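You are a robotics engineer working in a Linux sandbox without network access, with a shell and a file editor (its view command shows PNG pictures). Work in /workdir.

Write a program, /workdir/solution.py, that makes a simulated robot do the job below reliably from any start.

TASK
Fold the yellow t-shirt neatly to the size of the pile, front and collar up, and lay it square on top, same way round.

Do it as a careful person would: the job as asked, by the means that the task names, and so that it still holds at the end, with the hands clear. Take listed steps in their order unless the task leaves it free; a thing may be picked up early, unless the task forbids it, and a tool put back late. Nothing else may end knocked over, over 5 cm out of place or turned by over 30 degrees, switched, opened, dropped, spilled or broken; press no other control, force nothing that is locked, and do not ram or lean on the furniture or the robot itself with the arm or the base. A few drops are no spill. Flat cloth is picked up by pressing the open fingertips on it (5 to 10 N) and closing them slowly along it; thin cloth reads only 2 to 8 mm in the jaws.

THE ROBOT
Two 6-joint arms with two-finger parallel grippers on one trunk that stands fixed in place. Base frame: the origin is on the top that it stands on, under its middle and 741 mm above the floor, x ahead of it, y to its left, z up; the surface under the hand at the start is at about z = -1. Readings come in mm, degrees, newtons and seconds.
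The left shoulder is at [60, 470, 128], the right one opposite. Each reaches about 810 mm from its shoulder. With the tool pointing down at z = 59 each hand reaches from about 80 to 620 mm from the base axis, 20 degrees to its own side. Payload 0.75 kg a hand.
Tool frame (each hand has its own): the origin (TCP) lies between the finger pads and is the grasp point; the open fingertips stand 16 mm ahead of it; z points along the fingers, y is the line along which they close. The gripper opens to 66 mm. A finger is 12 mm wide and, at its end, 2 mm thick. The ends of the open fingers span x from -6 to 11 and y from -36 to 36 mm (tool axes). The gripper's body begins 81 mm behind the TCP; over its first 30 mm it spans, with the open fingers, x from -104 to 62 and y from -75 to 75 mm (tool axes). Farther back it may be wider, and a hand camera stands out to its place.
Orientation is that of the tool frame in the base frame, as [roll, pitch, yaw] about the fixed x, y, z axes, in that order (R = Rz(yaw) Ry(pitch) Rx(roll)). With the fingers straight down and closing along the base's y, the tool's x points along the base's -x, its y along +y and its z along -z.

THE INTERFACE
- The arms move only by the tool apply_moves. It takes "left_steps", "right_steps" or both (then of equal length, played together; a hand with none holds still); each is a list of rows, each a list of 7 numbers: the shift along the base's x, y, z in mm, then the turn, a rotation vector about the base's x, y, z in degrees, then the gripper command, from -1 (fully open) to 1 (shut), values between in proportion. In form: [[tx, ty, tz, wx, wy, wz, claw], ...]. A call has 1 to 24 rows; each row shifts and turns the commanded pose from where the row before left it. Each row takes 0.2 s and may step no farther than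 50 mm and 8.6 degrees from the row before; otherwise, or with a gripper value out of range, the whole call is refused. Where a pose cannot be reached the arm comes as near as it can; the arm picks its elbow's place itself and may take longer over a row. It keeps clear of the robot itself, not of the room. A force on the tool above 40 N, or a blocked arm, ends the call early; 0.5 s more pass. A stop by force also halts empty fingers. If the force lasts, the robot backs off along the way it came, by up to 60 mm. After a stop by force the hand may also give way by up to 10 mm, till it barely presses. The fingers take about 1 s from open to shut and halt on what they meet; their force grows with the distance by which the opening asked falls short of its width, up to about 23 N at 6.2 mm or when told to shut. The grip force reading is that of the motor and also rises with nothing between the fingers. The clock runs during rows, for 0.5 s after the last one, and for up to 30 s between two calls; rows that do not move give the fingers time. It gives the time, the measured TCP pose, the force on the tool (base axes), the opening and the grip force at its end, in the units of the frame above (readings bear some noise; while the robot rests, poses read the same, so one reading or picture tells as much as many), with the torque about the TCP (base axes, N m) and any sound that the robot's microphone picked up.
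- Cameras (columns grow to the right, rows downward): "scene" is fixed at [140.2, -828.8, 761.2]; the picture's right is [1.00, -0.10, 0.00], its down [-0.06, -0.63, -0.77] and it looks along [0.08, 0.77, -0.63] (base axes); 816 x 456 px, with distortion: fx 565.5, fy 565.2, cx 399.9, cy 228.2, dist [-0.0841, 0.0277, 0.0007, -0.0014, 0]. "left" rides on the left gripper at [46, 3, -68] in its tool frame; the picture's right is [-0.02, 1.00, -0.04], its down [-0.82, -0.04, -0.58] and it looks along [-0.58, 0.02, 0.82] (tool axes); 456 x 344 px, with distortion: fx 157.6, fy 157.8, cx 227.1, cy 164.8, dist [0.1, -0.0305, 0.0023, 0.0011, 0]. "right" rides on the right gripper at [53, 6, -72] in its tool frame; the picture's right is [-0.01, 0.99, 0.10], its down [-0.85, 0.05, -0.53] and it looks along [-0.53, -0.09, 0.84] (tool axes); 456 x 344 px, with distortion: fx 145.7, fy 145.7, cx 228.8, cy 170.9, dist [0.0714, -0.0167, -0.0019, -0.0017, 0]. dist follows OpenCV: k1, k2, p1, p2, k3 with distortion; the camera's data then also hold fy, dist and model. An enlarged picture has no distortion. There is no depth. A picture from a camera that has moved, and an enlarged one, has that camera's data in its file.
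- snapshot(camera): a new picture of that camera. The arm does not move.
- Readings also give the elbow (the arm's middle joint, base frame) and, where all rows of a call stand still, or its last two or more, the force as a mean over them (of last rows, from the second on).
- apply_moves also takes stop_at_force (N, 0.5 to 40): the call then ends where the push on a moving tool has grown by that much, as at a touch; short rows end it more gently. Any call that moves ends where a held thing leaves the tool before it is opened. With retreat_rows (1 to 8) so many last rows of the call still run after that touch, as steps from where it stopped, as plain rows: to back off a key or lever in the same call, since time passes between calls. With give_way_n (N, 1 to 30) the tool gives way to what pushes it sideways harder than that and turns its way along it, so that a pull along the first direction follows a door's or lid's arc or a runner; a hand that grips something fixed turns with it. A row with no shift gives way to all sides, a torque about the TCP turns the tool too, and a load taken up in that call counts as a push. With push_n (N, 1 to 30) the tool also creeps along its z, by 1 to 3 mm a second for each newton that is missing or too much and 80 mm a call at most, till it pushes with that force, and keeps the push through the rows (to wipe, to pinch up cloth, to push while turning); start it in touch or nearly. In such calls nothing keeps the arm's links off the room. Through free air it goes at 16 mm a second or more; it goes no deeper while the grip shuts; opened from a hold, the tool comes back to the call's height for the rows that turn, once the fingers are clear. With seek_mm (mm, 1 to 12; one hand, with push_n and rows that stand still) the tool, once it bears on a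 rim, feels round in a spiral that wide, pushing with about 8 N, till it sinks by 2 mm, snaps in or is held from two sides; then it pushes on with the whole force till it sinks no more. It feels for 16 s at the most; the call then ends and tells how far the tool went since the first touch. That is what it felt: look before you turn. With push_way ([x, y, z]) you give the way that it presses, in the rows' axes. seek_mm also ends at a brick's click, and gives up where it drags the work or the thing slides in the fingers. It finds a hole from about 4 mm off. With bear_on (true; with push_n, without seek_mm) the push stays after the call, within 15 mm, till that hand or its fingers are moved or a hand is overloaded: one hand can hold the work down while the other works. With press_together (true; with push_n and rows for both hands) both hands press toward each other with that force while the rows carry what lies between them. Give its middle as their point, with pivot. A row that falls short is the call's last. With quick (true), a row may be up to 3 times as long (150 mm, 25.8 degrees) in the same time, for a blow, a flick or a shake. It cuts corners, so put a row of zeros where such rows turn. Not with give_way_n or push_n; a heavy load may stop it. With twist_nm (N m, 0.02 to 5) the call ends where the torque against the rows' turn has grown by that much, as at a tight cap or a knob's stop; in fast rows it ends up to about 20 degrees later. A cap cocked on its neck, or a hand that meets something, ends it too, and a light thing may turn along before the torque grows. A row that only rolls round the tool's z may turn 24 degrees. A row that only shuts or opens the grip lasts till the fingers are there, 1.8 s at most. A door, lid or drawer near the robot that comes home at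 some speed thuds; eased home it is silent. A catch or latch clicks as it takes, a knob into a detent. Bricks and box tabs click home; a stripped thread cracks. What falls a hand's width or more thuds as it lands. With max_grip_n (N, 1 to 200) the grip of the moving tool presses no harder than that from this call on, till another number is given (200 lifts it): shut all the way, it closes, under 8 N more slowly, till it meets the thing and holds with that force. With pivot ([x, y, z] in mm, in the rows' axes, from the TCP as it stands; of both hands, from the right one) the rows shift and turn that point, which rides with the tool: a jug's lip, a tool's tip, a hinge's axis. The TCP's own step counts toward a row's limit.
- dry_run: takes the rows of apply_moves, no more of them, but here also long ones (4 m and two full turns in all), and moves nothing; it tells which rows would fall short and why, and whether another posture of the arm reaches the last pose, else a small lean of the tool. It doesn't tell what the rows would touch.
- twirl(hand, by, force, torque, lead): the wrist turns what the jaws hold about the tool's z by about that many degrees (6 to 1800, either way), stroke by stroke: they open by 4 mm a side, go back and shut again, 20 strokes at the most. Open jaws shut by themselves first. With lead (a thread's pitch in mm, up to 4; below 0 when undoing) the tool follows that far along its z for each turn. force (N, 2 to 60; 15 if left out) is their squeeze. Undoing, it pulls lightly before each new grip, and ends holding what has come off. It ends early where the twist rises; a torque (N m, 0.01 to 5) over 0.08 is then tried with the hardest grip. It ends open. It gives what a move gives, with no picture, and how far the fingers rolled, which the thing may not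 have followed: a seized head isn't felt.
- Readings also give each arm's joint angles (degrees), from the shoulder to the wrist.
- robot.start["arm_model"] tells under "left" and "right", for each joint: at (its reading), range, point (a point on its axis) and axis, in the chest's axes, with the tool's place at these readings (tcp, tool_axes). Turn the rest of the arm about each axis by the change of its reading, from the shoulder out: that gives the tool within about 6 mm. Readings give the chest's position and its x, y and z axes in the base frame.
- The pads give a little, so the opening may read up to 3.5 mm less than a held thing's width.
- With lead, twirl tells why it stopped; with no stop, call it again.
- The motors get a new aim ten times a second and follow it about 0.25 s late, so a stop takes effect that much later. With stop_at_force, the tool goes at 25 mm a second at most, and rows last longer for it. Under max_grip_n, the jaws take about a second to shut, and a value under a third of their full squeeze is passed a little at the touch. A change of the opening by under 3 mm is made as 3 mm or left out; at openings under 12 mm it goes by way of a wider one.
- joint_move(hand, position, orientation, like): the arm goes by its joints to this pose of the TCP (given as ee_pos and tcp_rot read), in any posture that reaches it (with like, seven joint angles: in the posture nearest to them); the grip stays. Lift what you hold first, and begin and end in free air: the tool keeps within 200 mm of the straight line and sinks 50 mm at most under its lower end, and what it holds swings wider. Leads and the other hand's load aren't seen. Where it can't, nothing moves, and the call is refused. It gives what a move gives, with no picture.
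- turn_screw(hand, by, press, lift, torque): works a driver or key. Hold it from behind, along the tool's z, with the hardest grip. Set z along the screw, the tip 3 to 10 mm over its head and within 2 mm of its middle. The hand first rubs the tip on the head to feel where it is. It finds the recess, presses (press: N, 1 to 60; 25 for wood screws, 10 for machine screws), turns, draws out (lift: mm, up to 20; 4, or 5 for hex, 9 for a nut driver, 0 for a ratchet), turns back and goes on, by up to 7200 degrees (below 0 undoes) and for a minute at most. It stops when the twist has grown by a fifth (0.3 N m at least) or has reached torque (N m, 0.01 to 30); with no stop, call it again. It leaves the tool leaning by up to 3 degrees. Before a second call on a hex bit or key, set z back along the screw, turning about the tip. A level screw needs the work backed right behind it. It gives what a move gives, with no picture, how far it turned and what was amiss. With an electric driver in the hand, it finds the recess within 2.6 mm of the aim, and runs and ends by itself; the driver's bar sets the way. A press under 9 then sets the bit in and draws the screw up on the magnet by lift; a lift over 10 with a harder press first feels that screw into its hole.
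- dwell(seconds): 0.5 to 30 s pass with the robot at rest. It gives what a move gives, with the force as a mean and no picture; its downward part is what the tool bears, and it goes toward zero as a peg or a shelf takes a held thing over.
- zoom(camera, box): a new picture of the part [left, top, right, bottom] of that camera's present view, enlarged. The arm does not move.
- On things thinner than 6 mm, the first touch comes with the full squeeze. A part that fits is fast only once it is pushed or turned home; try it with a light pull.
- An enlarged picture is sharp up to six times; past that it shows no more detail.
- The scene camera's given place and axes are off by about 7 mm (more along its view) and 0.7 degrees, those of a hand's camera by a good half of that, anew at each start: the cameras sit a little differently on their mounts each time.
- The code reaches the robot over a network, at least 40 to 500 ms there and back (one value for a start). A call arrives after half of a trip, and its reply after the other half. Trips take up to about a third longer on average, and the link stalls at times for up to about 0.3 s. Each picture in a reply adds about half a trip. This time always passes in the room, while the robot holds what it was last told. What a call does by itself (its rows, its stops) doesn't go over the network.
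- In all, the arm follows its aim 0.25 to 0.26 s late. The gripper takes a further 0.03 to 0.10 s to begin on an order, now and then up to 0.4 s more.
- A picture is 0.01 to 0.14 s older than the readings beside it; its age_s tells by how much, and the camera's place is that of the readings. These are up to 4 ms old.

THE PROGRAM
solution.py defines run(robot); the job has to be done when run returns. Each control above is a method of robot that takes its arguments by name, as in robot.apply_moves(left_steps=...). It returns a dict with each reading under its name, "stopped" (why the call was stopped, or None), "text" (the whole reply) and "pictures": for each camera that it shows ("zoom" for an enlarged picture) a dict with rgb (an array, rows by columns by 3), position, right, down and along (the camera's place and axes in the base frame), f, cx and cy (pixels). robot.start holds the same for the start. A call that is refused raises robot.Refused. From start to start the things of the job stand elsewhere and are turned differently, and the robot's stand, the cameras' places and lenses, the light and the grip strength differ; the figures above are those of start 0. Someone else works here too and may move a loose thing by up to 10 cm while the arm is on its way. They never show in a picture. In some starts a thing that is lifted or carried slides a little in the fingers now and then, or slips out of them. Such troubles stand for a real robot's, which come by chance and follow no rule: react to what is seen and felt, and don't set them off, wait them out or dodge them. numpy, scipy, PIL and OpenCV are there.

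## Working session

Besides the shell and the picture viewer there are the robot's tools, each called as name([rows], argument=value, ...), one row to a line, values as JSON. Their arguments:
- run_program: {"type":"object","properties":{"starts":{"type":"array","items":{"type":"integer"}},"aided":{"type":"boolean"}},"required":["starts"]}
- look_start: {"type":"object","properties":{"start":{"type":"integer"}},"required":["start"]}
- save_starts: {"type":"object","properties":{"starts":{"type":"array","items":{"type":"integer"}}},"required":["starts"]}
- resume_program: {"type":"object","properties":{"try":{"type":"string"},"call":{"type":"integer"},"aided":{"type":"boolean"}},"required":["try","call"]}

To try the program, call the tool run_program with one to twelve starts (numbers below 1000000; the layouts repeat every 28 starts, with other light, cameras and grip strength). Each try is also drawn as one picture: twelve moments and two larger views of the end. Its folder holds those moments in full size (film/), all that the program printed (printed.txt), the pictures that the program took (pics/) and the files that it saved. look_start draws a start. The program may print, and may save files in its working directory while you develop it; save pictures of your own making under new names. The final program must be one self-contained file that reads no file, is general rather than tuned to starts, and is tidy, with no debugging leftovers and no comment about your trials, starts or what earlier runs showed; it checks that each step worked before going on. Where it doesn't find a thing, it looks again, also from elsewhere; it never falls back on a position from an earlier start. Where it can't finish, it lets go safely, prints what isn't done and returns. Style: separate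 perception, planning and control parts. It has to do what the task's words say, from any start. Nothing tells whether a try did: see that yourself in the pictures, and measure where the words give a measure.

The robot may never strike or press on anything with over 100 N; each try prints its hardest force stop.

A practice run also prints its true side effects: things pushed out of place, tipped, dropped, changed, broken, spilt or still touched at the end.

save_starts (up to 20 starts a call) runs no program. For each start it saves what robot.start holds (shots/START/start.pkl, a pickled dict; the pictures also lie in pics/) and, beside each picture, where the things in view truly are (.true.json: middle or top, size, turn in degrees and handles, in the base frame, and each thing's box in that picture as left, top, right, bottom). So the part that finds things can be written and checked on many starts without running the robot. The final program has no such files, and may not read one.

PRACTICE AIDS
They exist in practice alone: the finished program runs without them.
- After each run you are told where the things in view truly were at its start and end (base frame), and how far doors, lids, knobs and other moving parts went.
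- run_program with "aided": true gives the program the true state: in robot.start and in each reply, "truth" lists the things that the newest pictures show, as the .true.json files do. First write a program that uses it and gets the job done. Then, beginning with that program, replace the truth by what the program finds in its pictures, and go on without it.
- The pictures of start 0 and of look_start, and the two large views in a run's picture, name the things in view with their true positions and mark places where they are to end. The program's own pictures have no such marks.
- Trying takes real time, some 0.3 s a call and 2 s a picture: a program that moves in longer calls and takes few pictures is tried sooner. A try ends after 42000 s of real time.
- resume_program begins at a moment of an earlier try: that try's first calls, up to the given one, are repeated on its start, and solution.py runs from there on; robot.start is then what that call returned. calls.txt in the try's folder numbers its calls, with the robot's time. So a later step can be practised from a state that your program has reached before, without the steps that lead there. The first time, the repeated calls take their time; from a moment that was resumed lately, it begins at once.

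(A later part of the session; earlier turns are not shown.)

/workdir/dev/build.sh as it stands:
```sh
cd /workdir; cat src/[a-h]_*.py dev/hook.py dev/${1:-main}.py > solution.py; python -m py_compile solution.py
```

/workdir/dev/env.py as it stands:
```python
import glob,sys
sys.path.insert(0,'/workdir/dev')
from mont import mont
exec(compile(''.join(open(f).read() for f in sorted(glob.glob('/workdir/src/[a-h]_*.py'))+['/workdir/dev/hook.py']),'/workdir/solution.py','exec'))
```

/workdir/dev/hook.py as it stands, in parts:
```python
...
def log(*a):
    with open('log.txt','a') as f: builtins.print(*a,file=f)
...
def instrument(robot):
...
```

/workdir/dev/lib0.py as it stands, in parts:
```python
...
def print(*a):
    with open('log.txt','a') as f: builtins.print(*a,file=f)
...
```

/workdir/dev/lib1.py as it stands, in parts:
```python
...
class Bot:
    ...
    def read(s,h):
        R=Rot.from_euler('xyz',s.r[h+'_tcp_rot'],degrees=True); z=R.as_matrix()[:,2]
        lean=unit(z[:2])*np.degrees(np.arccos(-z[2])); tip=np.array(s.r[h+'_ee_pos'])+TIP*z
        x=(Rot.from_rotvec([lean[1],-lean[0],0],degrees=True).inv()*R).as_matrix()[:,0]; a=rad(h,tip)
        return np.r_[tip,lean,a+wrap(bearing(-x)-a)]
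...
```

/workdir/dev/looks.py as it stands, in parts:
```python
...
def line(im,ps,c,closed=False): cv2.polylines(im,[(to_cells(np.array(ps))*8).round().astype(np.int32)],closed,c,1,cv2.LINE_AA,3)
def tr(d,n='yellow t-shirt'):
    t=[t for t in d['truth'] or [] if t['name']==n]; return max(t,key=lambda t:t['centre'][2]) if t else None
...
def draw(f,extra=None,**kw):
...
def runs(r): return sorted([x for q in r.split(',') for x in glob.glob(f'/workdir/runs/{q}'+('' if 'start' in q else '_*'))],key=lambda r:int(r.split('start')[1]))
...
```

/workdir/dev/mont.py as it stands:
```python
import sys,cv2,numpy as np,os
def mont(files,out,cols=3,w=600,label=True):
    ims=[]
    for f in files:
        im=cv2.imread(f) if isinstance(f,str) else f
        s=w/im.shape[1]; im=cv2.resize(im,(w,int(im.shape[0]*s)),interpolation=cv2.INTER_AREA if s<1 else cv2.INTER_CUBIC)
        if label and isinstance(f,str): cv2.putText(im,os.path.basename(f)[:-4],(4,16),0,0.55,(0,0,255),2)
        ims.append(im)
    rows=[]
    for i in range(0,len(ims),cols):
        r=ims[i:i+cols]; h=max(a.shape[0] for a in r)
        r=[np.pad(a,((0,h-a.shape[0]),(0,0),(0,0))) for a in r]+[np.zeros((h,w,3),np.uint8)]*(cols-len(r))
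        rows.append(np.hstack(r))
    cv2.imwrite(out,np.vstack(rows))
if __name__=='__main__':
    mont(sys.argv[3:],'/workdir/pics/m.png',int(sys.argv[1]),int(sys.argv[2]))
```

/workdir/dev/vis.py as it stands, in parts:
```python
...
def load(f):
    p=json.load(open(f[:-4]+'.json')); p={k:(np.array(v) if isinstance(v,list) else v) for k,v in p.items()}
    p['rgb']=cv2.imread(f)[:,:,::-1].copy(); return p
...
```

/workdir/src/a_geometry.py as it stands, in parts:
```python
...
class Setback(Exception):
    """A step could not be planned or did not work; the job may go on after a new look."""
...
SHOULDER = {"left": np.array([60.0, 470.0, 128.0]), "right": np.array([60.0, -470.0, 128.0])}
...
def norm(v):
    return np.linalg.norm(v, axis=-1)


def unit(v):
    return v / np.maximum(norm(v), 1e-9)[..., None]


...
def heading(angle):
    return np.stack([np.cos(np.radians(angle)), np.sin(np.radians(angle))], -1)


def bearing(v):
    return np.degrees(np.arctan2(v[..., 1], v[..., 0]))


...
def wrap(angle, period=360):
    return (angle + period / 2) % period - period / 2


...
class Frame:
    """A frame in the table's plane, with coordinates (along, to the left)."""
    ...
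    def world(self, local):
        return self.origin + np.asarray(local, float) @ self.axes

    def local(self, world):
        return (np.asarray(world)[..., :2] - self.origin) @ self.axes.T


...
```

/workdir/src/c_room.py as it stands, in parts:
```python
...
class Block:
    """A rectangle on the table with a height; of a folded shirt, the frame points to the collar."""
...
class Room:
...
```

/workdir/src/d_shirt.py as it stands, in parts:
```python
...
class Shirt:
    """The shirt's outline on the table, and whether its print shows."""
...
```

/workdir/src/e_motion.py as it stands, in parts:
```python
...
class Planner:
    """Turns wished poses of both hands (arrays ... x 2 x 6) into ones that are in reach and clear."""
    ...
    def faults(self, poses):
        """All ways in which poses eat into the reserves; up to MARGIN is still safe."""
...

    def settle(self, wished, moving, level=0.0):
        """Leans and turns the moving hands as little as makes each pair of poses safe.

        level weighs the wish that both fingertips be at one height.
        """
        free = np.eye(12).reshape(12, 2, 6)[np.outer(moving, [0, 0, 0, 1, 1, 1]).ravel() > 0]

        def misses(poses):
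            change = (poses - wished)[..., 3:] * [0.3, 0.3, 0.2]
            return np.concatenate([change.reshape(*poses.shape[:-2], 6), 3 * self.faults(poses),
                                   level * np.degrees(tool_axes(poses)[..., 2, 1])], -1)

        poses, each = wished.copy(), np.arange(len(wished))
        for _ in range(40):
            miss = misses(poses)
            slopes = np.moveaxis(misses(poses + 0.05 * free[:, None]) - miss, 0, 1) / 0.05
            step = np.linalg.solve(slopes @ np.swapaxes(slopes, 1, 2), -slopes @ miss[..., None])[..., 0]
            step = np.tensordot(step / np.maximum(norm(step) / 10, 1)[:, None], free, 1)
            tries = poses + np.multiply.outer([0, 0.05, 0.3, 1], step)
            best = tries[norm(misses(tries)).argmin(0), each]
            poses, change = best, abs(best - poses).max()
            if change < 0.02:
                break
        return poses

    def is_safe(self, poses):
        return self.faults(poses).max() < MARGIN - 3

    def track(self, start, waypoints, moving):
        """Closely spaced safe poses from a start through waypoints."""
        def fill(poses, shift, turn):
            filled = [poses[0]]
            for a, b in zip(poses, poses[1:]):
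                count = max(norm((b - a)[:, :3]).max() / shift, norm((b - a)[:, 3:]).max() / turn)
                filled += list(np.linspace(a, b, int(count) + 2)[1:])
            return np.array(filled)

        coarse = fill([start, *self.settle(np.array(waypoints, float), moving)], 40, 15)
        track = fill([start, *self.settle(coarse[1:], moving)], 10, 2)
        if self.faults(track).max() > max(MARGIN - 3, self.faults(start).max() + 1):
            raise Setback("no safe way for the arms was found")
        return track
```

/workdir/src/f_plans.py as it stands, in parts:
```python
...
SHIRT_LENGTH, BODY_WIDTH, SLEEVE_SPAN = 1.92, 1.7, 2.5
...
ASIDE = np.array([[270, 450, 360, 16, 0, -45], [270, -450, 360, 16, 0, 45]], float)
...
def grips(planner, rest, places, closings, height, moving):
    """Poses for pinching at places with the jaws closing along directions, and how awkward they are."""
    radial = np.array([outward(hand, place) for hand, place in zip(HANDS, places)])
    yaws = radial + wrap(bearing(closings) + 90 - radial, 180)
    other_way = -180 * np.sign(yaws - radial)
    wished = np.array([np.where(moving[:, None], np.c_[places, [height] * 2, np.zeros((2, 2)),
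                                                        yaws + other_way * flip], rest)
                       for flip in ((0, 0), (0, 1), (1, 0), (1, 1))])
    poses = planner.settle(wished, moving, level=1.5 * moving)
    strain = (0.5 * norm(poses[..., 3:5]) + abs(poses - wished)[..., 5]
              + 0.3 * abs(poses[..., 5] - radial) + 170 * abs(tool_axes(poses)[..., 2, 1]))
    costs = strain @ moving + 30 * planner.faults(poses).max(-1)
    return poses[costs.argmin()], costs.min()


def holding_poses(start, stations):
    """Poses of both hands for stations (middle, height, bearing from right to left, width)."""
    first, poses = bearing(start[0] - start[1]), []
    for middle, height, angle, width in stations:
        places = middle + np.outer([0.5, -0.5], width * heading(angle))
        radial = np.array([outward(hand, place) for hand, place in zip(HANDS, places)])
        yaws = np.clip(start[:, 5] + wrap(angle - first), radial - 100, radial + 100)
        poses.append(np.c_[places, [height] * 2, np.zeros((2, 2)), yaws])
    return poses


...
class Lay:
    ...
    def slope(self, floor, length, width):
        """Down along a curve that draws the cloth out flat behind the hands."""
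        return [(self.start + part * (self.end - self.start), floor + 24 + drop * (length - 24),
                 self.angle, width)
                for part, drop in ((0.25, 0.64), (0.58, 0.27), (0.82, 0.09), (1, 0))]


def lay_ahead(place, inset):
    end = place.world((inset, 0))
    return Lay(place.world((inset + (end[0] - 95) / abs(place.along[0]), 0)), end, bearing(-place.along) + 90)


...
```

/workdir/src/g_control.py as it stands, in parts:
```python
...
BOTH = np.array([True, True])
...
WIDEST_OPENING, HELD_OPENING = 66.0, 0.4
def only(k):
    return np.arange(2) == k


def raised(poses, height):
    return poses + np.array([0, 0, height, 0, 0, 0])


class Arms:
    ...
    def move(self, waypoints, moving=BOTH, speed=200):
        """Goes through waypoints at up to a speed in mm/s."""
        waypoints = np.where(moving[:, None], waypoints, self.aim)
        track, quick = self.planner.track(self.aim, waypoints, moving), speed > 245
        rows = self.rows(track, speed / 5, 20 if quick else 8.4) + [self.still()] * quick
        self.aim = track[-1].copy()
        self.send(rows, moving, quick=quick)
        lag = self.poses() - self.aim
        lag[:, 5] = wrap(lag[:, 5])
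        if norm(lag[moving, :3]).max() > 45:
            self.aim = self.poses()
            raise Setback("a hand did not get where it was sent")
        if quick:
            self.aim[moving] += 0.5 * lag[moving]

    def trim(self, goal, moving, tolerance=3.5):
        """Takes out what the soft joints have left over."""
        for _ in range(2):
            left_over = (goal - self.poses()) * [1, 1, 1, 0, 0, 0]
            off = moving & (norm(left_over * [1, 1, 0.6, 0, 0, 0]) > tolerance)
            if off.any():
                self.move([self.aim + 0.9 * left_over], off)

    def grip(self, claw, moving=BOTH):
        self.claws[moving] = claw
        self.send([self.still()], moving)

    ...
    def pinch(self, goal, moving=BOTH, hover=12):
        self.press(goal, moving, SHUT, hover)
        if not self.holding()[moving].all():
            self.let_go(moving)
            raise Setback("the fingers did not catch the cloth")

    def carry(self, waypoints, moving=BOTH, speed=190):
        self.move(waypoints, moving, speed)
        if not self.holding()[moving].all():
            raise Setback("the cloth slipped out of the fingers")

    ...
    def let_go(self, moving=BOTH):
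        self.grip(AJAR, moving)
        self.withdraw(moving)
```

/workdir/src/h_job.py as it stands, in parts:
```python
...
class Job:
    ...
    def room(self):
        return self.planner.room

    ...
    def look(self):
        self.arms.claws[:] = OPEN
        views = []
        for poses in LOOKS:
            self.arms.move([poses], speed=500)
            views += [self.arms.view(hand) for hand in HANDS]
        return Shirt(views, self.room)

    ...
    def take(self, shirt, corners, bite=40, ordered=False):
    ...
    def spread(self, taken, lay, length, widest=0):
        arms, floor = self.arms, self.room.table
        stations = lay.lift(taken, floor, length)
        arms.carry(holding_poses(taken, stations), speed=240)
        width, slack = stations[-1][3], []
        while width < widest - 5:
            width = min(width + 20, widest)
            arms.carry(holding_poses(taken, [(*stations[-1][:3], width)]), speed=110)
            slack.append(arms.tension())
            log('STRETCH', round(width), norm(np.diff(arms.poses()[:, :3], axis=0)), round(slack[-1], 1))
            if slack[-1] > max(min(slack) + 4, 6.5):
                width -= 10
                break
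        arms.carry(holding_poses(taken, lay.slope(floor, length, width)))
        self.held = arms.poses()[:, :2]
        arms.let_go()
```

View /workdir/pics/m.png

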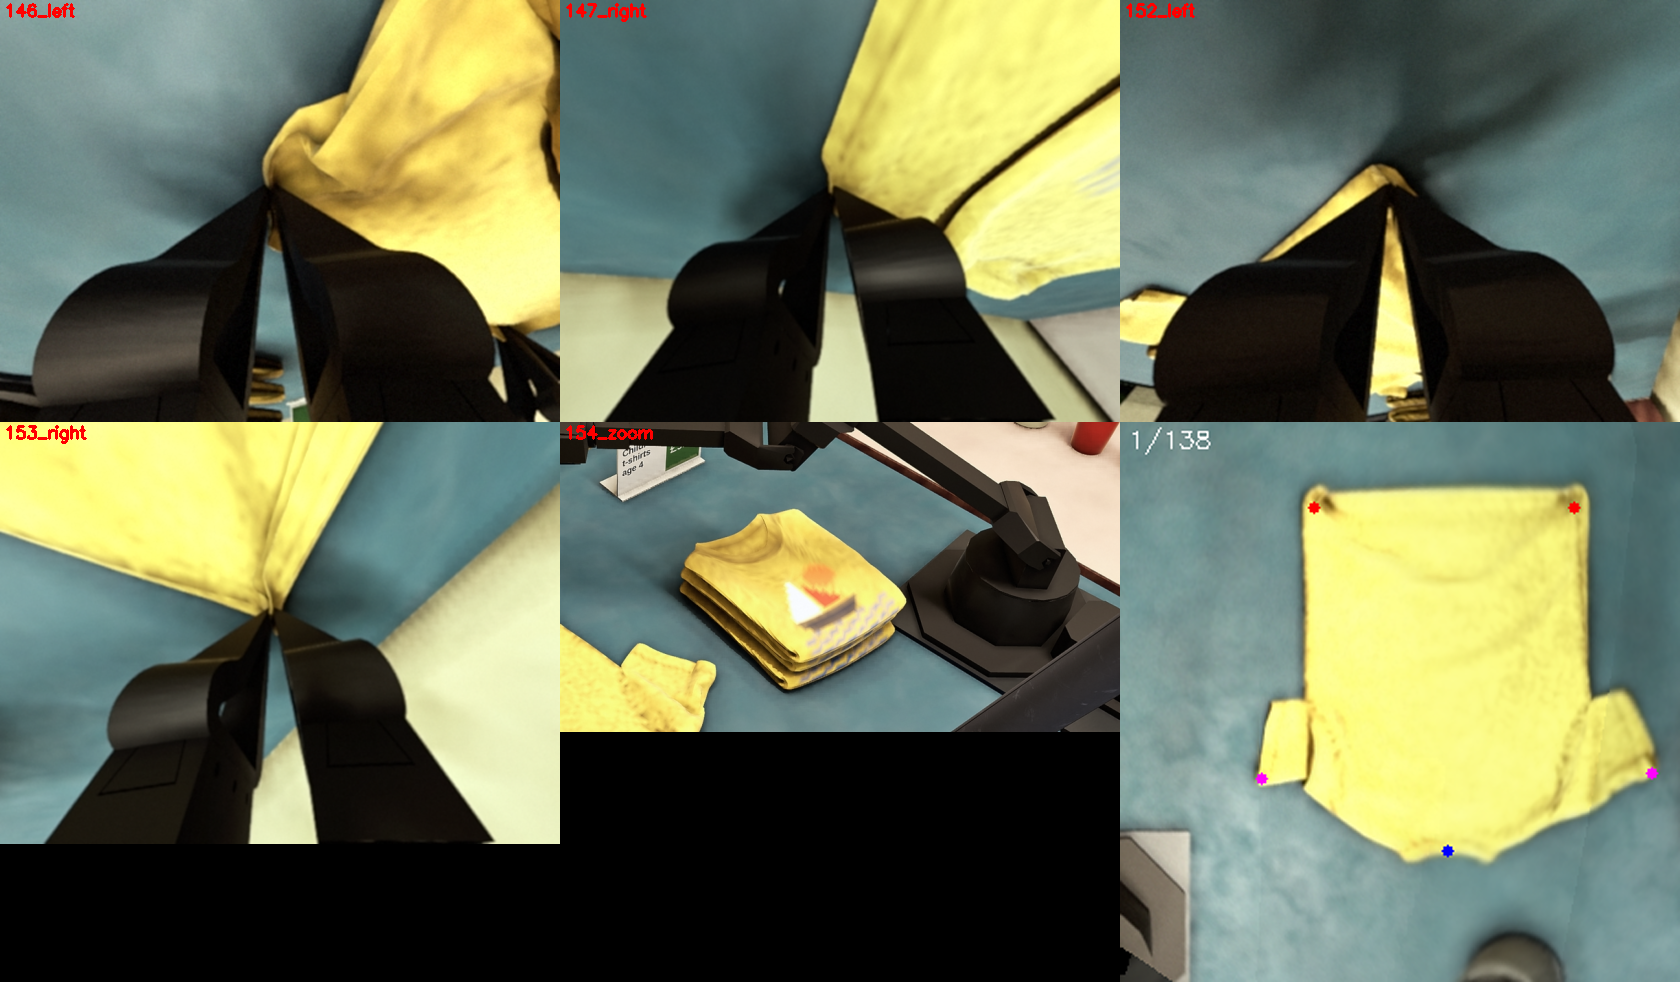

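```bash
cd /workdir; head -3 runs/016_start1/calls.txt | cut -c1-150; tail -2 runs/016_start1/calls.txt | cut -c1-150; python - <<'E'
p='src/d_shirt.py'; s=open(p).read()
s=s.rstrip('\n')+'''

    def axis(self, toward):
        """Of the spread shirt, a frame at the hem's middle that points to the collar's middle."""
        frame = Frame(self.centre, toward)
        for _ in range(2):
            along, across = frame.local(self.edge).T
            sides = across[abs(along - along.min() - 90) < 60]
            middle = (np.median(sides[sides > sides.mean()]) + np.median(sides[sides < sides.mean()])) / 2
            hem = np.median(along[(abs(across - middle) < 90) & (along < along.mean())])
            steps = np.arange(-140, 141, 2)
            top = np.where(abs(across - steps[:, None]) < 2, along, hem).max(1)

            def top_at(offset):
                return np.interp(offset, steps, top)

            # The collar's two points stand out over the neck between them and the shoulders beside them.
            neck, half = np.mgrid[-45:46, 40:56].reshape(2, -1)
            points = top_at(neck - half) + top_at(neck + half)
            best = (points - top_at(neck) - (top_at(neck - half - 20) + top_at(neck + half + 20)) / 2).argmax()
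            ends = frame.world([(hem, middle), (points[best] / 2, neck[best])])
            frame = Frame(ends[0], unit(ends[1] - ends[0]))
        return frame, norm(ends[1] - ends[0])

    def extreme(self, direction, part=slice(None)):
        """The place on the edge, or on a part of it, that lies farthest in a direction."""
        return self.edge[part][(self.edge[part] @ direction).argmax()]


'''
open(p,'w').write(s)

p='src/f_plans.py'; s=open(p).read()
s=s.replace('''        yaws = np.clip(start[:, 5] + wrap(angle - first), radial - 100, radial + 100)
''','''        square = start[:, 5] + wrap(first - start[:, 5], 180)
        yaws = np.clip(square + wrap(angle - first), radial - 140, radial + 140)
''')
s=s.rstrip('\n')+'''


def fold_poses(taken, ends, height):
    """Arcs that turn held edges over to their ends without pulling at the rest."""
    travel, poses = ends - taken[:, :2], []
    for part in (0.06, 0.25, 0.45, 0.6, 0.8, 1):
        rise = 0.9 * min(part, 1 - part) * norm(travel)
        poses.append(np.c_[taken[:, :2] + part * travel, height + rise,
                           (1 - part) * taken[:, 3:5] - 25 * part * unit(travel), taken[:, 5]])
    return poses


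'''
s=s.replace("floor + 24 + drop * (length - 24)","floor + 14 + drop * (length - 14)")
open(p,'w').write(s)

p='src/g_control.py'; s=open(p).read()
s=s.rstrip('\n')+'''

    def smooth_off(self, outward, moving=BOTH, opening=16):
        """Opens a little and strokes the held edges flat on the way out."""
        self.grip(1 - 2 * opening / WIDEST_OPENING, moving)
        end = self.aim + np.c_[30 * outward, np.zeros((2, 4))]
        self.move([end, raised(end, 70)], moving, speed=120)


'''
open(p,'w').write(s)

p='src/h_job.py'; s=open(p).read()
s=s.replace('''        arms.let_go()
''','''        arms.smooth_off(unit(unit(lay.end - lay.start) + np.outer([0.4, -0.4], heading(lay.angle))))

    def fold_over(self, shirt, places, targets, choices, layers, bite=24):
        """Takes the edge at places and lays it over so that these come to lie on targets."""
        arms, floor, opening = self.arms, self.room.table, bite + 8
        way = unit(targets - places)
        starts, ends = places + (bite - opening / 2) * way, targets - bite * way
        options = []
        for moving in choices:
            rest = np.where(moving[:, None], arms.aim, ASIDE)
            goal, cost = grips(self.planner, rest, starts, way, floor, moving)
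            options.append((cost + grips(self.planner, rest, ends, way, floor, moving)[1], goal, moving))
        _, goal, moving = min(options, key=lambda option: option[0])
        if not moving.all():
            arms.move([ASIDE], ~moving, speed=500)
        taken = self.pinch(shirt, goal, moving, opening)
        poses = fold_poses(taken, ends, floor + 6 + 1.5 * layers)
        arms.carry(poses, moving, speed=150)
        arms.trim(poses[-1], moving)
        arms.smooth_off(way, moving)
''')
open(p,'w').write(s)
E
cat > dev/x1.py <<'E'
def run(robot):
    job=Job(instrument(robot)); A=job.arms; place=job.place; L,W=job.room.pile.size
    s=job.look(); hem=s.hem(BODY_WIDTH*W,heading(-90))
    t=job.take(s,hem,24,ordered=True)
    job.spread(t,lay_ahead(place,25),2*L,BODY_WIDTH*W-25); s=job.look()
    F,length=job.axis=s.axis(place.along); log(F,length,L,W)
    for side,what in ((1,'sleeve'),(1,'hem'),(-1,'hem'),(-1,'sleeve')):
        u,v=F.local(s.edge).T
        if what=='sleeve': p=F.local(s.extreme(np.array([0.15,side])@F.axes,u>length/2))-[12,0]
        else: p=F.local(s.extreme(np.array([-1,side])@F.axes,u<length/2))+[15,0]
        p[1]=side*(side*v[abs(u-p[0])<4]).max()
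        q=np.array([p[0],side*(W-10)-p[1]]); log(side,what,p,q)
        job.fold_over(s,F.world([p,p]),F.world([q,q]),[only(0),only(1)],4); s=job.look()
E
sh dev/build.sh x1; cd dev; python - <<'E'
from looks import *
def ex(im,d,room):
    s=Shirt(d['views'],room); F,l=s.axis(d['state']['place'].along); line(im,F.world([(0,0),(l,0)]),(0,0,0)); line(im,F.world([(0,90),(l,90),(l,-90),(0,-90)]),(0,0,255),True); print(l,s.printed)
fs=[sorted(glob.glob(r+'/*look.pkl'))[-1] for r in runs('015_start1,015_start3,015_start5,015_start6,015_start7,015_start9,015_start22,016')]
mont([draw(f,ex) for f in fs],'/workdir/pics/m.png',4,400)
E
```

```text
1 1.9 s apply_moves
2 2.0 s snapshot
3 3.6 s apply_moves
137 186.0 s snapshot
138 186.1 s snapshot
389.3007047406436 False
409.13633393295476 False
392.75673755424367 False
381.9333794967682 False
391.80254949272 False
382.09169530081607 False
372.76721778893057 False
388.43084286301166 True
```

View /workdir/pics/m.png

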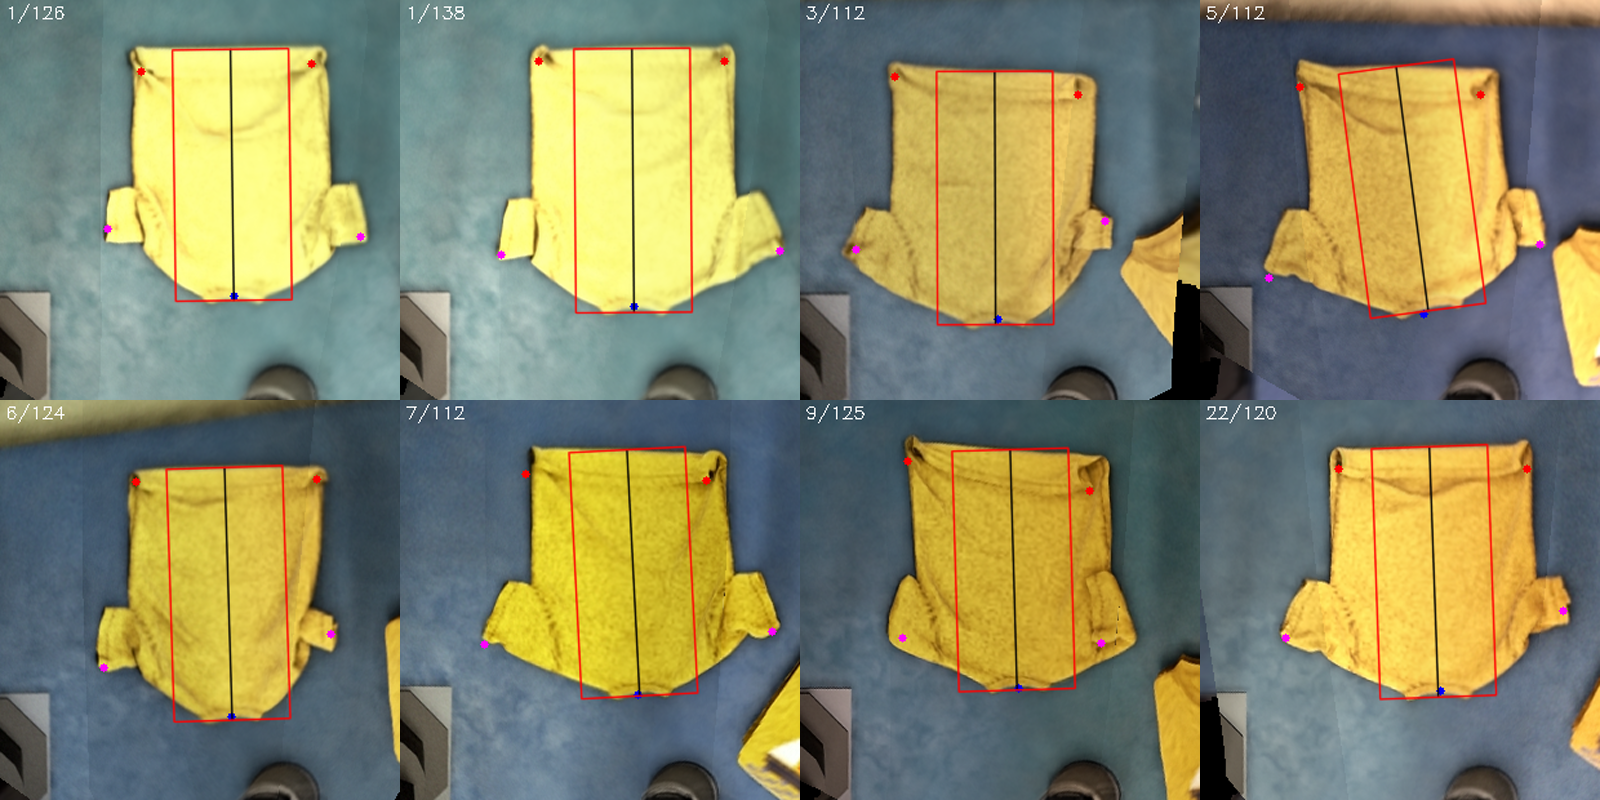

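resume_program(try="015_start1", call=109, aided=true)

```text
start 1: the program ran to its end; ended at 274 s after 94 calls; force stops 0; side effects: none; picture: runs/017_start1/film.png
truly, at the start (base frame, mm): yellow t-shirt middle [246.0, 58.0, 20.0], its own corners (two of the hem, then the upper outer ends) [[258.0, 44.0, -4.0], [254.0, 110.0, -4.0], [250.0, 152.0, 0.0], [272.0, -38.0, -5.0]], the middle of its top edge [297.0, 161.0, -4.0], 24% lying open; folded yellow t-shirt middle [247.0, -297.0, 46.0], turned -100.0 degrees; folded yellow t-shirt middle [257.0, -304.0, 25.0], turned -99.0 degrees; folded yellow t-shirt middle [251.0, -300.0, 4.0], turned -101.0 degrees; price sign middle [544.0, -377.0, 46.0], turned -97.0 degrees
truly, at the end (base frame, mm): yellow t-shirt middle [330.0, 74.0, 3.0], its own corners (two of the hem, then the upper outer ends) [[535.0, 98.0, 4.0], [501.0, 20.0, 6.0], [232.0, 94.0, 2.0], [257.0, 41.0, 14.0]], the middle of its top edge [130.0, 73.0, -4.0], 55% lying open; folded yellow t-shirt middle [247.0, -297.0, 46.0], turned -100.0 degrees; folded yellow t-shirt middle [257.0, -304.0, 25.0], turned -99.0 degrees; folded yellow t-shirt middle [251.0, -300.0, 4.0], turned -101.0 degrees
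```

```bash
cd /workdir/dev; grep -v "^  #" ../runs/017_start1/log.txt | cut -c1-190;  grep "pinch/pinch/press" ../runs/017_start1/log.txt; python looks.py 017 1,2,3,4,5 5 380
```

```text
SAVED 115 look
SHIFT left [197.9  -6.3] [-2 -4]
SHIFT right [479.8 -28.3] [3 0]
STRETCH 291 [281.3] 1.2
SAVED 133 look
Frame(origin=array([547.8,  80.5]), along=array([-1., -0.])) 436.36877375956 220.2274526372653 186.06136110294784
1 sleeve [317.4 215.6] [317.4 -39.5]
SHIFT right [ 233.3 -131.4] [ 2 -4]
SAVED 151 look
1 hem [ 52.  147.9] [52.  28.2]
SHIFT right [497.8 -60.1] [ 4 -2]
SAVED 168 look
-1 hem [  20.9 -157. ] [ 20.9 -19.1]
SHIFT left [524.9 229.2] [4 0]
SAVED 186 look
-1 sleeve [ 280.7 -225.4] [280.7  49.3]
SHIFT left [264.1 294. ] [0 2]
SAVED 203 look
  #122 [15] t169 pinch/pinch/press 7 l [196 -10   6   0   0 -59] err [ 6.  -1.8 -8.5] F [3.0, -0.8, 10.2] op 2.4
  #122 [15] t169 pinch/pinch/press 7 r [486 -27   9   7   5  32] err [ -3.8   8.  -10.9] F [2.3, 4.4, 9.3] op 2.2
  #140 [16] t196 pinch/pinch/press 7 r [ 238 -137    1    0    0    1] err [-2.2  4.5 -5.4] F [-0.2, 1.6, 10.2] op 2.2
  #158 [17] t217 pinch/pinch/press 7 r [506 -63   5   6   1   1] err [-2.1  4.7 -7.2] F [1.7, 2.5, 9.7] op 2.2
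  #175 [15] t237 pinch/pinch/press 7 l [531 230   6   0   0   1] err [ -1.7 -11.   -8.1] F [3.3, -3.1, 9.5] op 2.4
  #193 [22] t263 pinch/pinch/press 7 l [263 296   4   0   0   1] err [ 2.8 -2.4 -7.1] F [1.4, -1.0, 8.2] op 2.7
```

View /workdir/pics/m.png

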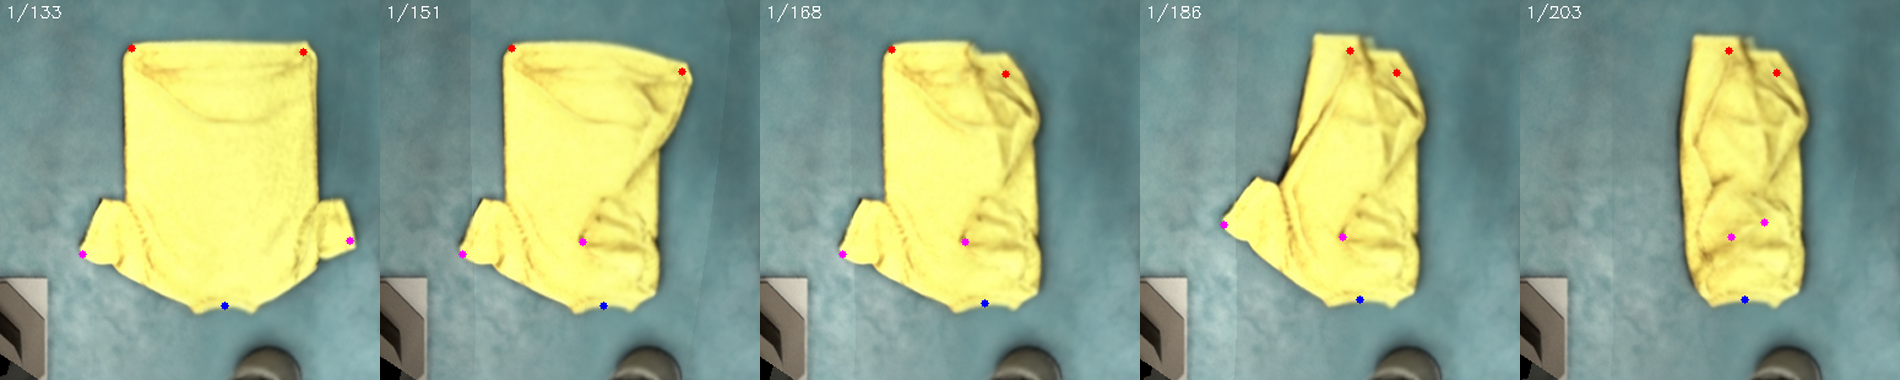

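```bash
cd /workdir/dev; python - <<'E'
from looks import *
for r in runs('015'):
    f=sorted(glob.glob(r+'/*look.pkl'))[0]; d=pickle.load(open(f,'rb')); room=d['state']['planner'].room; P=d['state']['place']
    dp=pickle.load(open(sorted(glob.glob(r+'/*pile.pkl'))[-1],'rb')); t=tr(dp,'folded yellow t-shirt'); T=Frame(np.array(t['centre'][:2]),heading(t['yaw']+90))
    print(r[-7:],P.origin,round(bearing(-P.along)),'reachR',norm(P.world((15,65))-SHOULDER['right'][:2]).round(),'wall',room.wall.origin[0].round(),'| pile err',T.local(room.pile.frame.origin),round(bearing(room.pile.frame.along)-t['yaw']-90,1),room.pile.size,round(room.pile.top-t['foot_top_z'][1],1),round(room.pile.top-room.table))
E
```

```text
_start0 [530. 120.] 0 reachR 695.0 wall 602.0 | pile err [-1.8 -0.3] 1.1 [218.  186.6] -7.2 55
_start1 [550.  80.] 0 reachR 679.0 wall 655.0 | pile err [-2.9  2.4] 1.5 [220.2 186.1] -4.1 57
_start2 [520. 140.] -5 reachR 701.0 wall 604.0 | pile err [ 5.3 -1. ] 1.6 [220.1 186.2] -6.3 55
_start3 [520. 140.] -5 reachR 701.0 wall 617.0 | pile err [-1.9  3.5] 0.5 [219.1 185.2] -5.5 57
_start4 [550. 110.] -5 reachR 698.0 wall 644.0 | pile err [ 7.4 -0.9] 0.9 [223.7 189.1] -8.8 52
_start5 [520. 140.] 0 reachR 704.0 wall 577.0 | pile err [ 8.2 -1.7] -0.2 [217.6 184.9] -2.9 55
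_start6 [520. 100.] 0 reachR 673.0 wall 599.0 | pile err [5.  1.8] 1.4 [221.4 186.7] -2.8 55
_start7 [550. 100.] 0 reachR 693.0 wall 666.0 | pile err [ 0.1 -1.7] -0.0 [218.1 185.1] -4.1 58
_start9 [550. 120.] -5 reachR 705.0 wall 634.0 | pile err [ 2.6 -1.9] 1.3 [223.1 188.6] -4.7 55
start10 [550.  90.] 0 reachR 686.0 wall 608.0 | pile err [ 0.9 -2.5] 0.3 [223.7 188.4] -9.0 51
start12 [530. 130.] 0 reachR 702.0 wall 610.0 | pile err [-3.7  2.5] 0.4 [221.2 186.5] -6.7 55
start22 [550.  80.] 0 reachR 679.0 wall 636.0 | pile err [-3.1 -0.8] 1.0 [218.7 187.2] -5.4 56
```

```bash
cd /workdir; python - <<'E'
p='src/f_plans.py'; s=open(p).read()
s=s.rstrip('\n')+'''


def stack_poses(taken, parcel, room, bite):
    """Poses that lift a folded shirt by its fold and draw it onto the pile over the collar's edge."""
    pile, length = room.pile, parcel.size[0] - bite
    middle, across = taken[:, :2].mean(0), (taken[0] - taken[1])[:2]
    stations = [(middle + part * length * parcel.frame.along, height, bearing(across), norm(across))
                for part, height in ((0.3, room.table + 0.55 * length), (0.4, pile.top + length + 30))]
    for part, rise in ((-0.06, 1.15), (-0.06, 0.9), (0.15, 0.72), (0.45, 0.42), (0.75, 0.16), (1, 0.08)):
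        stations.append((pile.frame.world((parcel.size[0] / 2 - part * length, 0)), pile.top + rise * length,
                         bearing(pile.frame.along) + 90, norm(across)))
    return holding_poses(taken, stations)


'''
open(p,'w').write(s)
p='src/d_shirt.py'; s=open(p).read()
s=s.replace("(abs(across - middle) < 90) & (along","(abs(across - middle) < 70) & (along")
open(p,'w').write(s)
E
cat > dev/t_stack.py <<'E'
from env import *
for s in range(28):
    T=[]
    for f in glob.glob(f'/workdir/shots/{s}/pics/*.true.json'): T+=json.load(open(f))['things']
    p=max([t for t in T if t['name'].startswith('folded')],key=lambda t:t['centre'][2])
    room=Room(table=p['centre'][2]-50,pile=Block(Frame(np.array(p['centre'][:2]),heading(p['yaw']+90)),np.array([221.,187]),p['centre'][2]+5))
    pl=Planner(room); parcel=Block(Frame(np.array([225.,120]),heading(180)),np.array([225.,188]),20)
    pts=parcel.frame.world([(-100,-68),(-100,68)])
    g,c=grips(pl,ASIDE,pts,np.array([parcel.frame.along]*2),room.table,BOTH)
    w=np.array(stack_poses(g,parcel,room,30)); q=pl.settle(w,BOTH)
    try: pl.track(g,w,BOTH); ok='ok'
    except Setback: ok='FAIL'
    print(s,ok,pl.faults(q).max(-1).round(),'L',q[3,0,3:].round(),q[-1,0,3:].round(),'R',q[3,1,3:].round(),q[-1,1,3:].round())
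print(g)
E
cd dev; python t_stack.py; rm -f log.txt
```

```text
0 FAIL [31.  0.  0.  0.  0.  0.  0.  7.] L [  12.  -44. -104.] [   3.  -11. -112.] R [ -0.  -0. -95.] [ -4.   2. -38.]
1 FAIL [31.  0.  9.  1.  0.  0.  0.  0.] L [  53.  -70. -100.] [   6.  -32. -100.] R [   0.    0. -100.] [  0.  -0. -88.]
2 FAIL [31.  0.  0.  0.  0.  0.  0.  0.] L [  8. -21. -71.] [ -1. -17. -62.] R [ -2.   2. -70.] [  3.   6. -59.]
3 ok [0. 0. 0. 0. 0. 1. 0. 0.] L [  5. -18.  72.] [  1. -23.  54.] R [ -3.   2. 124.] [ -0.   3. 126.]
4 ok [1. 0. 0. 0. 0. 0. 0. 0.] L [ 20. -29.  84.] [  1. -20.  54.] R [  5.   0. 104.] [ -0.   1. 104.]
5 FAIL [31.  0.  0.  0.  0.  0.  0.  0.] L [ 11. -32. -82.] [ -1. -17. -79.] R [  0.  -0. -82.] [  2.   2. -56.]
6 FAIL [31.  0.  0.  0.  0.  0.  0.  0.] L [ 18. -47. -89.] [  2. -25. -89.] R [  0.   0. -89.] [  0.   0. -68.]
7 FAIL [31.  0.  0.  0.  0.  0.  0.  8.] L [  16.  -58. -127.] [   3.   -5. -144.] R [  0.   0. -95.] [ -6.   9. -48.]
8 FAIL [31.  0.  0.  0.  0.  0.  0.  0.] L [ 23. -45. -65.] [  8. -42. -65.] R [  0.   0. -65.] [  0.   0. -65.]
9 FAIL [31.  0.  0.  0.  0.  0.  0.  1.] L [  9. -31. -86.] [ -0. -15. -86.] R [  0.   0. -86.] [ -0.   1. -43.]
10 FAIL [31.  0.  0.  0.  0.  0.  0.  0.] L [  17.  -53. -101.] [   1.  -22. -101.] R [   0.    0. -101.] [  0.   0. -48.]
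11 FAIL [31.  0.  0.  0.  0.  0.  0.  0.] L [ 16. -39. -69.] [  3. -35. -69.] R [  0.  -0. -69.] [  0.  -0. -69.]
12 ok [0. 0. 0. 0. 0. 0. 0. 0.] L [ 10. -28.  70.] [  2. -38.  54.] R [ -0.  -0. 127.] [  0.   0. 127.]
13 FAIL [31.  0.  0.  0.  0.  0.  0.  4.] L [  23.  -46. -102.] [ -4. -10. -96.] R [   0.    0. -102.] [  4.   4. -69.]
14 FAIL [31.  0.  0.  0.  0.  6. 32. 34.] L [ 11. -27. -97.] [   2.    0. -102.] R [  1.  -6. -86.] [ -2.  -1. -40.]
15 FAIL [31.  0.  0.  0.  0.  0.  0.  1.] L [ 16. -43. -96.] [ -1. -15. -95.] R [  0.  -0. -96.] [  1.   1. -54.]
16 FAIL [31.  0.  0.  0.  0.  0.  0.  0.] L [ 20. -44. -61.] [  7. -47. -61.] R [ -0.  -0. -61.] [  0.   0. -61.]
17 FAIL [31.  0.  0.  1.  0.  0.  0.  0.] L [  7. -19. -73.] [ -1. -20. -63.] R [-12. -21. -65.] [  1.   3. -55.]
18 FAIL [31.  0.  0.  0.  0.  0.  0.  0.] L [ 17. -41. -70.] [  3. -36. -70.] R [  0.   0. -70.] [  0.   0. -70.]
19 ok [0. 0. 0. 0. 0. 0. 0. 1.] L [ 15. -48.  67.] [20. -8. 52.] R [ 0.  0. 68.] [ 4. 12. 70.]
20 FAIL [31.  0.  0.  0.  0.  0.  0.  0.] L [ 11. -35. -83.] [ -0. -21. -83.] R [  0.  -0. -83.] [  0.   0. -51.]
21 FAIL [31.  0.  0.  0.  0.  0.  0.  0.] L [  19.  -53. -106.] [   0.  -16. -106.] R [   0.   -0. -106.] [ -0.   1. -55.]
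22 FAIL [31.  0.  2.  1.  0.  0.  0.  0.] L [  38.  -71. -122.] [   1.  -18. -126.] R [   0.    0. -115.] [ -1.   4. -50.]
23 FAIL [31.  0.  0.  0.  0.  0.  0.  0.] L [ 11. -36. -76.] [ -0. -28. -76.] R [  0.  -0. -76.] [  0.  -0. -60.]
24 FAIL [31.  0.  0.  0.  0.  0.  0.  0.] L [ 16. -31. -75.] [  7. -15. -83.] R [ -0.  -0. -75.] [ -6.   5. -79.]
25 ok [1. 0. 0. 0. 0. 0. 0. 0.] L [ 17. -37.  75.] [  3. -20.  56.] R [  0.  -0. 100.] [-1.  1. 99.]
26 FAIL [31.  0.  0.  0.  0.  0.  0.  0.] L [ 24. -47. -99.] [ -4. -13. -92.] R [ -0.  -0. -99.] [  5.   3. -71.]
27 FAIL [31.  0.  0.  0.  0.  0.  8. 16.] L [  12.  -38. -104.] [   1.   -4. -110.] R [  0.  -0. -95.] [ -2.   6. -46.]
[[325.  188.   -4.    0.8 -15.7 -86.6]
 [325.   52.   -4.   -0.2  10.9 -89. ]]
```

```bash
cd /workdir; python - <<'E'
p='src/e_motion.py'; s=open(p).read()
s=s.replace('''    def settle(self, wished, moving, level=0.0):
        """Leans and turns the moving hands as little as makes each pair of poses safe.

        level weighs the wish that both fingertips be at one height.
        """''','''    def settle(self, wished, moving, level=0.0, guess=None):
        """Leans and turns the moving hands as little as makes each pair of poses safe.

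        level weighs the wish that both fingertips be at one height.
        """''')
s=s.replace("poses, each = wished.copy(), np.arange(len(wished))","poses = wished if guess is None else guess\n        each = np.arange(len(poses))")
s=s.replace('''        coarse = fill([start, *self.settle(np.array(waypoints, float), moving)], 40, 15)
''','''        settled = [start]
        for wished in np.array(waypoints, float):
            leaning_on = np.c_[wished[:, :3], settled[-1][:, 3:5], wished[:, 5]]
            tries = self.settle(wished, moving, guess=np.array([wished, leaning_on]))
            costs = 10 * self.faults(tries).max(-1) + norm((tries - leaning_on).reshape(2, -1))
            settled.append(tries[costs.argmin()])
        coarse = fill(settled, 40, 15)
''')
open(p,'w').write(s)
p='src/f_plans.py'; s=open(p).read()
s=s.replace('''    """Poses for pinching at places with the jaws closing along directions, and how awkward they are."""''','''    """Ways to pinch at places with the jaws closing along directions, as (awkwardness, poses)."""''')
s=s.replace('''                       for flip in ((0, 0), (0, 1), (1, 0), (1, 1))])''','''                       for flip in {tuple(moving & flip) for flip in ((0, 0), (0, 1), (1, 0), (1, 1))}])''')
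s=s.replace("    return poses[costs.argmin()], costs.min()","    return [(cost, pose) for cost, pose in zip(costs, poses) if planner.is_safe(pose)]")
s=s.replace('''def holding_poses(start, stations):''','''def choose_grip(planner, options):
    """The easiest of options (awkwardness, poses, moving, route) whose route is safe all along."""
    rated = []
    for cost, goal, moving, route in sorted(options, key=lambda option: option[0]):
        try:
            track = planner.track(goal, route(goal), moving)
        except Setback:
            continue
        strain = abs(track[-1] - route(goal)[-1])[moving].sum() + 5 * planner.faults(track).max()
        rated.append((cost + strain, goal, moving, route))
        if strain < 15:
            break
    if not rated:
        raise Setback("the hands cannot get at the shirt there")
    return min(rated, key=lambda option: option[0])[1:]


def holding_poses(start, stations):''')
open(p,'w').write(s)
p='src/e_motion.py'; s=open(p).read()
s=s.replace("for wished in np.array(waypoints, float):","for wished in np.where(moving[:, None], waypoints, start):")
open(p,'w').write(s)
p='src/g_control.py'; s=open(p).read()
s=s.replace("        waypoints = np.where(moving[:, None], waypoints, self.aim)\n","")
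open(p,'w').write(s)
p='dev/t_stack.py'; s=open(p).read()
s=s[:s.index("    g,c=grips")]+'''    route=lambda g:stack_poses(g,parcel,room,30); t=time.time()
    opts=[(c,g,BOTH,route) for c,g in grips(pl,ASIDE,pts,np.array([parcel.frame.along]*2),room.table,BOTH)]
    try: g=choose_grip(pl,opts)[0]
    except Setback: print(s,'FAIL',[(o[1][:,5].round(),pl.faults(pl.settle(np.array(route(o[1])),BOTH)).max(-1).round(),pl.faults(pl.settle(np.array(route(o[1])),BOTH)).argmax(-1)[-1]) for o in opts]); continue
    t=time.time()-t; q=pl.track(g,route(g),BOTH); i=norm(q[:,0,3:5]).argmax()
    print(s,round(t,1),pl.faults(q).max().round(),'L',g[0,3:].round(),q[i,0,3:].round(),q[-1,0,3:].round(),'R',g[1,3:].round(),q[-1,1,3:].round(),p['yaw']+90)
'''
open(p,'w').write(s)
E
cd dev; python t_stack.py; rm -f log.txt
```

```text
0 0.8 0.0 L [ 0. -8. 90.] [ 13. -50.  65.] [  0. -12.  48.] R [ -0.   4. -90.] [  0.   0. -34.] -14.0
1 2.8 9.0 L [  1. -16. -87.] [  21.  -90. -100.] [   6.  -32. -100.] R [ -0.  11. -89.] [  0.  -0. -88.] -10.0
2 1.1 0.0 L [-0. -8. 90.] [  9. -28.  69.] [ -0. -17.  50.] R [ -0.   4. -90.] [  0.   0. -64.] 21.0
3 1.6 0.0 L [ 0.  2. 90.] [  9. -24.  70.] [  1. -23.  54.] R [-0. 24. 90.] [ -0.   3. 126.] 34.0
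4 1.7 0.0 L [ 0.  2. 90.] [ 16. -38.  72.] [  1. -20.  54.] R [-0. 24. 90.] [ -0.   1. 104.] 14.0
5 2.0 0.0 L [  1. -16. -87.] [ 13. -38. -82.] [  3. -19. -82.] R [ -0.  11. -89.] [ -1.   3. -59.] 8.0
6 2.2 0.0 L [  1. -16. -87.] [ 20. -53. -89.] [  9. -25. -89.] R [ -0.  11. -89.] [ -0.   0. -68.] 1.0
7 1.7 0.0 L [-0. -8. 90.] [ 18. -64.  53.] [-1. -8. 52.] R [ -0.   4. -90.] [  2.   5. -41.] -37.0
8 2.2 0.0 L [  1. -16. -87.] [ 26. -51. -65.] [  8. -42. -65.] R [ -0.  11. -89.] [  0.   0. -65.] 25.0
9 2.2 0.0 L [  1. -16. -87.] [ 11. -38. -86.] [  3. -15. -85.] R [ -0.  11. -89.] [  0.   1. -42.] 4.0
10 2.1 0.0 L [  1. -16. -87.] [  19.  -60. -101.] [   6.  -22. -101.] R [ -0.  11. -89.] [  0.   0. -48.] -11.0
11 1.3 0.0 L [  7. -16. -64.] [ 19. -45. -69.] [  3. -35. -69.] R [  0.   5. -89.] [  0.   0. -69.] 21.0
12 1.2 0.0 L [-0.  2. 91.] [  2. -38.  54.] [  2. -38.  54.] R [-1. 24. 91.] [  0.   0. 127.] 37.0
13 0.7 0.0 L [-0. -8. 90.] [ 26. -52.  77.] [ 4. -8. 61.] R [ -0.   4. -90.] [  0.   1. -73.] -12.0
14 0.7 0.0 L [-0. -8. 90.] [ 10. -34.  67.] [ 0.  0. 47.] R [ -0.   4. -90.] [  0.   0. -39.] -8.0
15 1.9 0.0 L [  1. -16. -87.] [ 18. -49. -96.] [ -0. -17. -96.] R [ -0.  11. -89.] [  0.   0. -55.] -6.0
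16 2.3 0.0 L [  1. -16. -87.] [ 23. -50. -61.] [  7. -47. -61.] R [ -0.  11. -89.] [  0.   0. -61.] 29.0
17 1.1 0.0 L [  1. -16. -87.] [  7. -27. -66.] [  6. -21. -66.] R [ -0.  11. -89.] [  0.  -0. -57.] 24.0
18 1.2 0.0 L [  1. -16. -87.] [ 19. -47. -70.] [  3. -36. -70.] R [ -0.  11. -89.] [  0.   0. -70.] 20.0
19 0.8 0.0 L [-0.  2. 91.] [ 17. -54.  67.] [  2. -12.  47.] R [-1. 24. 91.] [-1. 11. 63.] -22.0
20 2.0 0.0 L [  1. -16. -87.] [ 13. -42. -83.] [ -0. -21. -83.] R [ -0.  11. -89.] [  0.   0. -51.] 7.0
21 2.0 0.0 L [  1. -16. -87.] [  22.  -59. -106.] [   3.  -16. -105.] R [ -0.  11. -89.] [  1.   1. -53.] -16.0
22 2.4 2.0 L [  1. -16. -87.] [  46.  -79. -122.] [   7.  -18. -126.] R [ -0.  11. -89.] [ -1.   4. -50.] -32.0
23 1.9 0.0 L [  1. -16. -87.] [ 13. -42. -76.] [ -0. -28. -76.] R [ -0.  11. -89.] [  0.   0. -60.] 14.0
24 1.3 0.0 L [  1. -16. -87.] [ 19. -37. -75.] [ 11. -20. -75.] R [ -0.  11. -89.] [  0.  -0. -75.] 15.0
25 1.8 0.0 L [ 0.  2. 90.] [ 20. -43.  75.] [  3. -20.  56.] R [-0. 24. 90.] [-1.  1. 99.] 10.0
26 1.8 0.0 L [-0. -8. 90.] [ 27. -53.  77.] [  5. -12.  61.] R [ -0.   4. -90.] [  0.   0. -76.] -9.0
27 0.7 0.0 L [-0. -8. 90.] [ 14. -44.  68.] [ 0. -4. 50.] R [ -0.   4. -90.] [  0.   0. -43.] -14.0
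```

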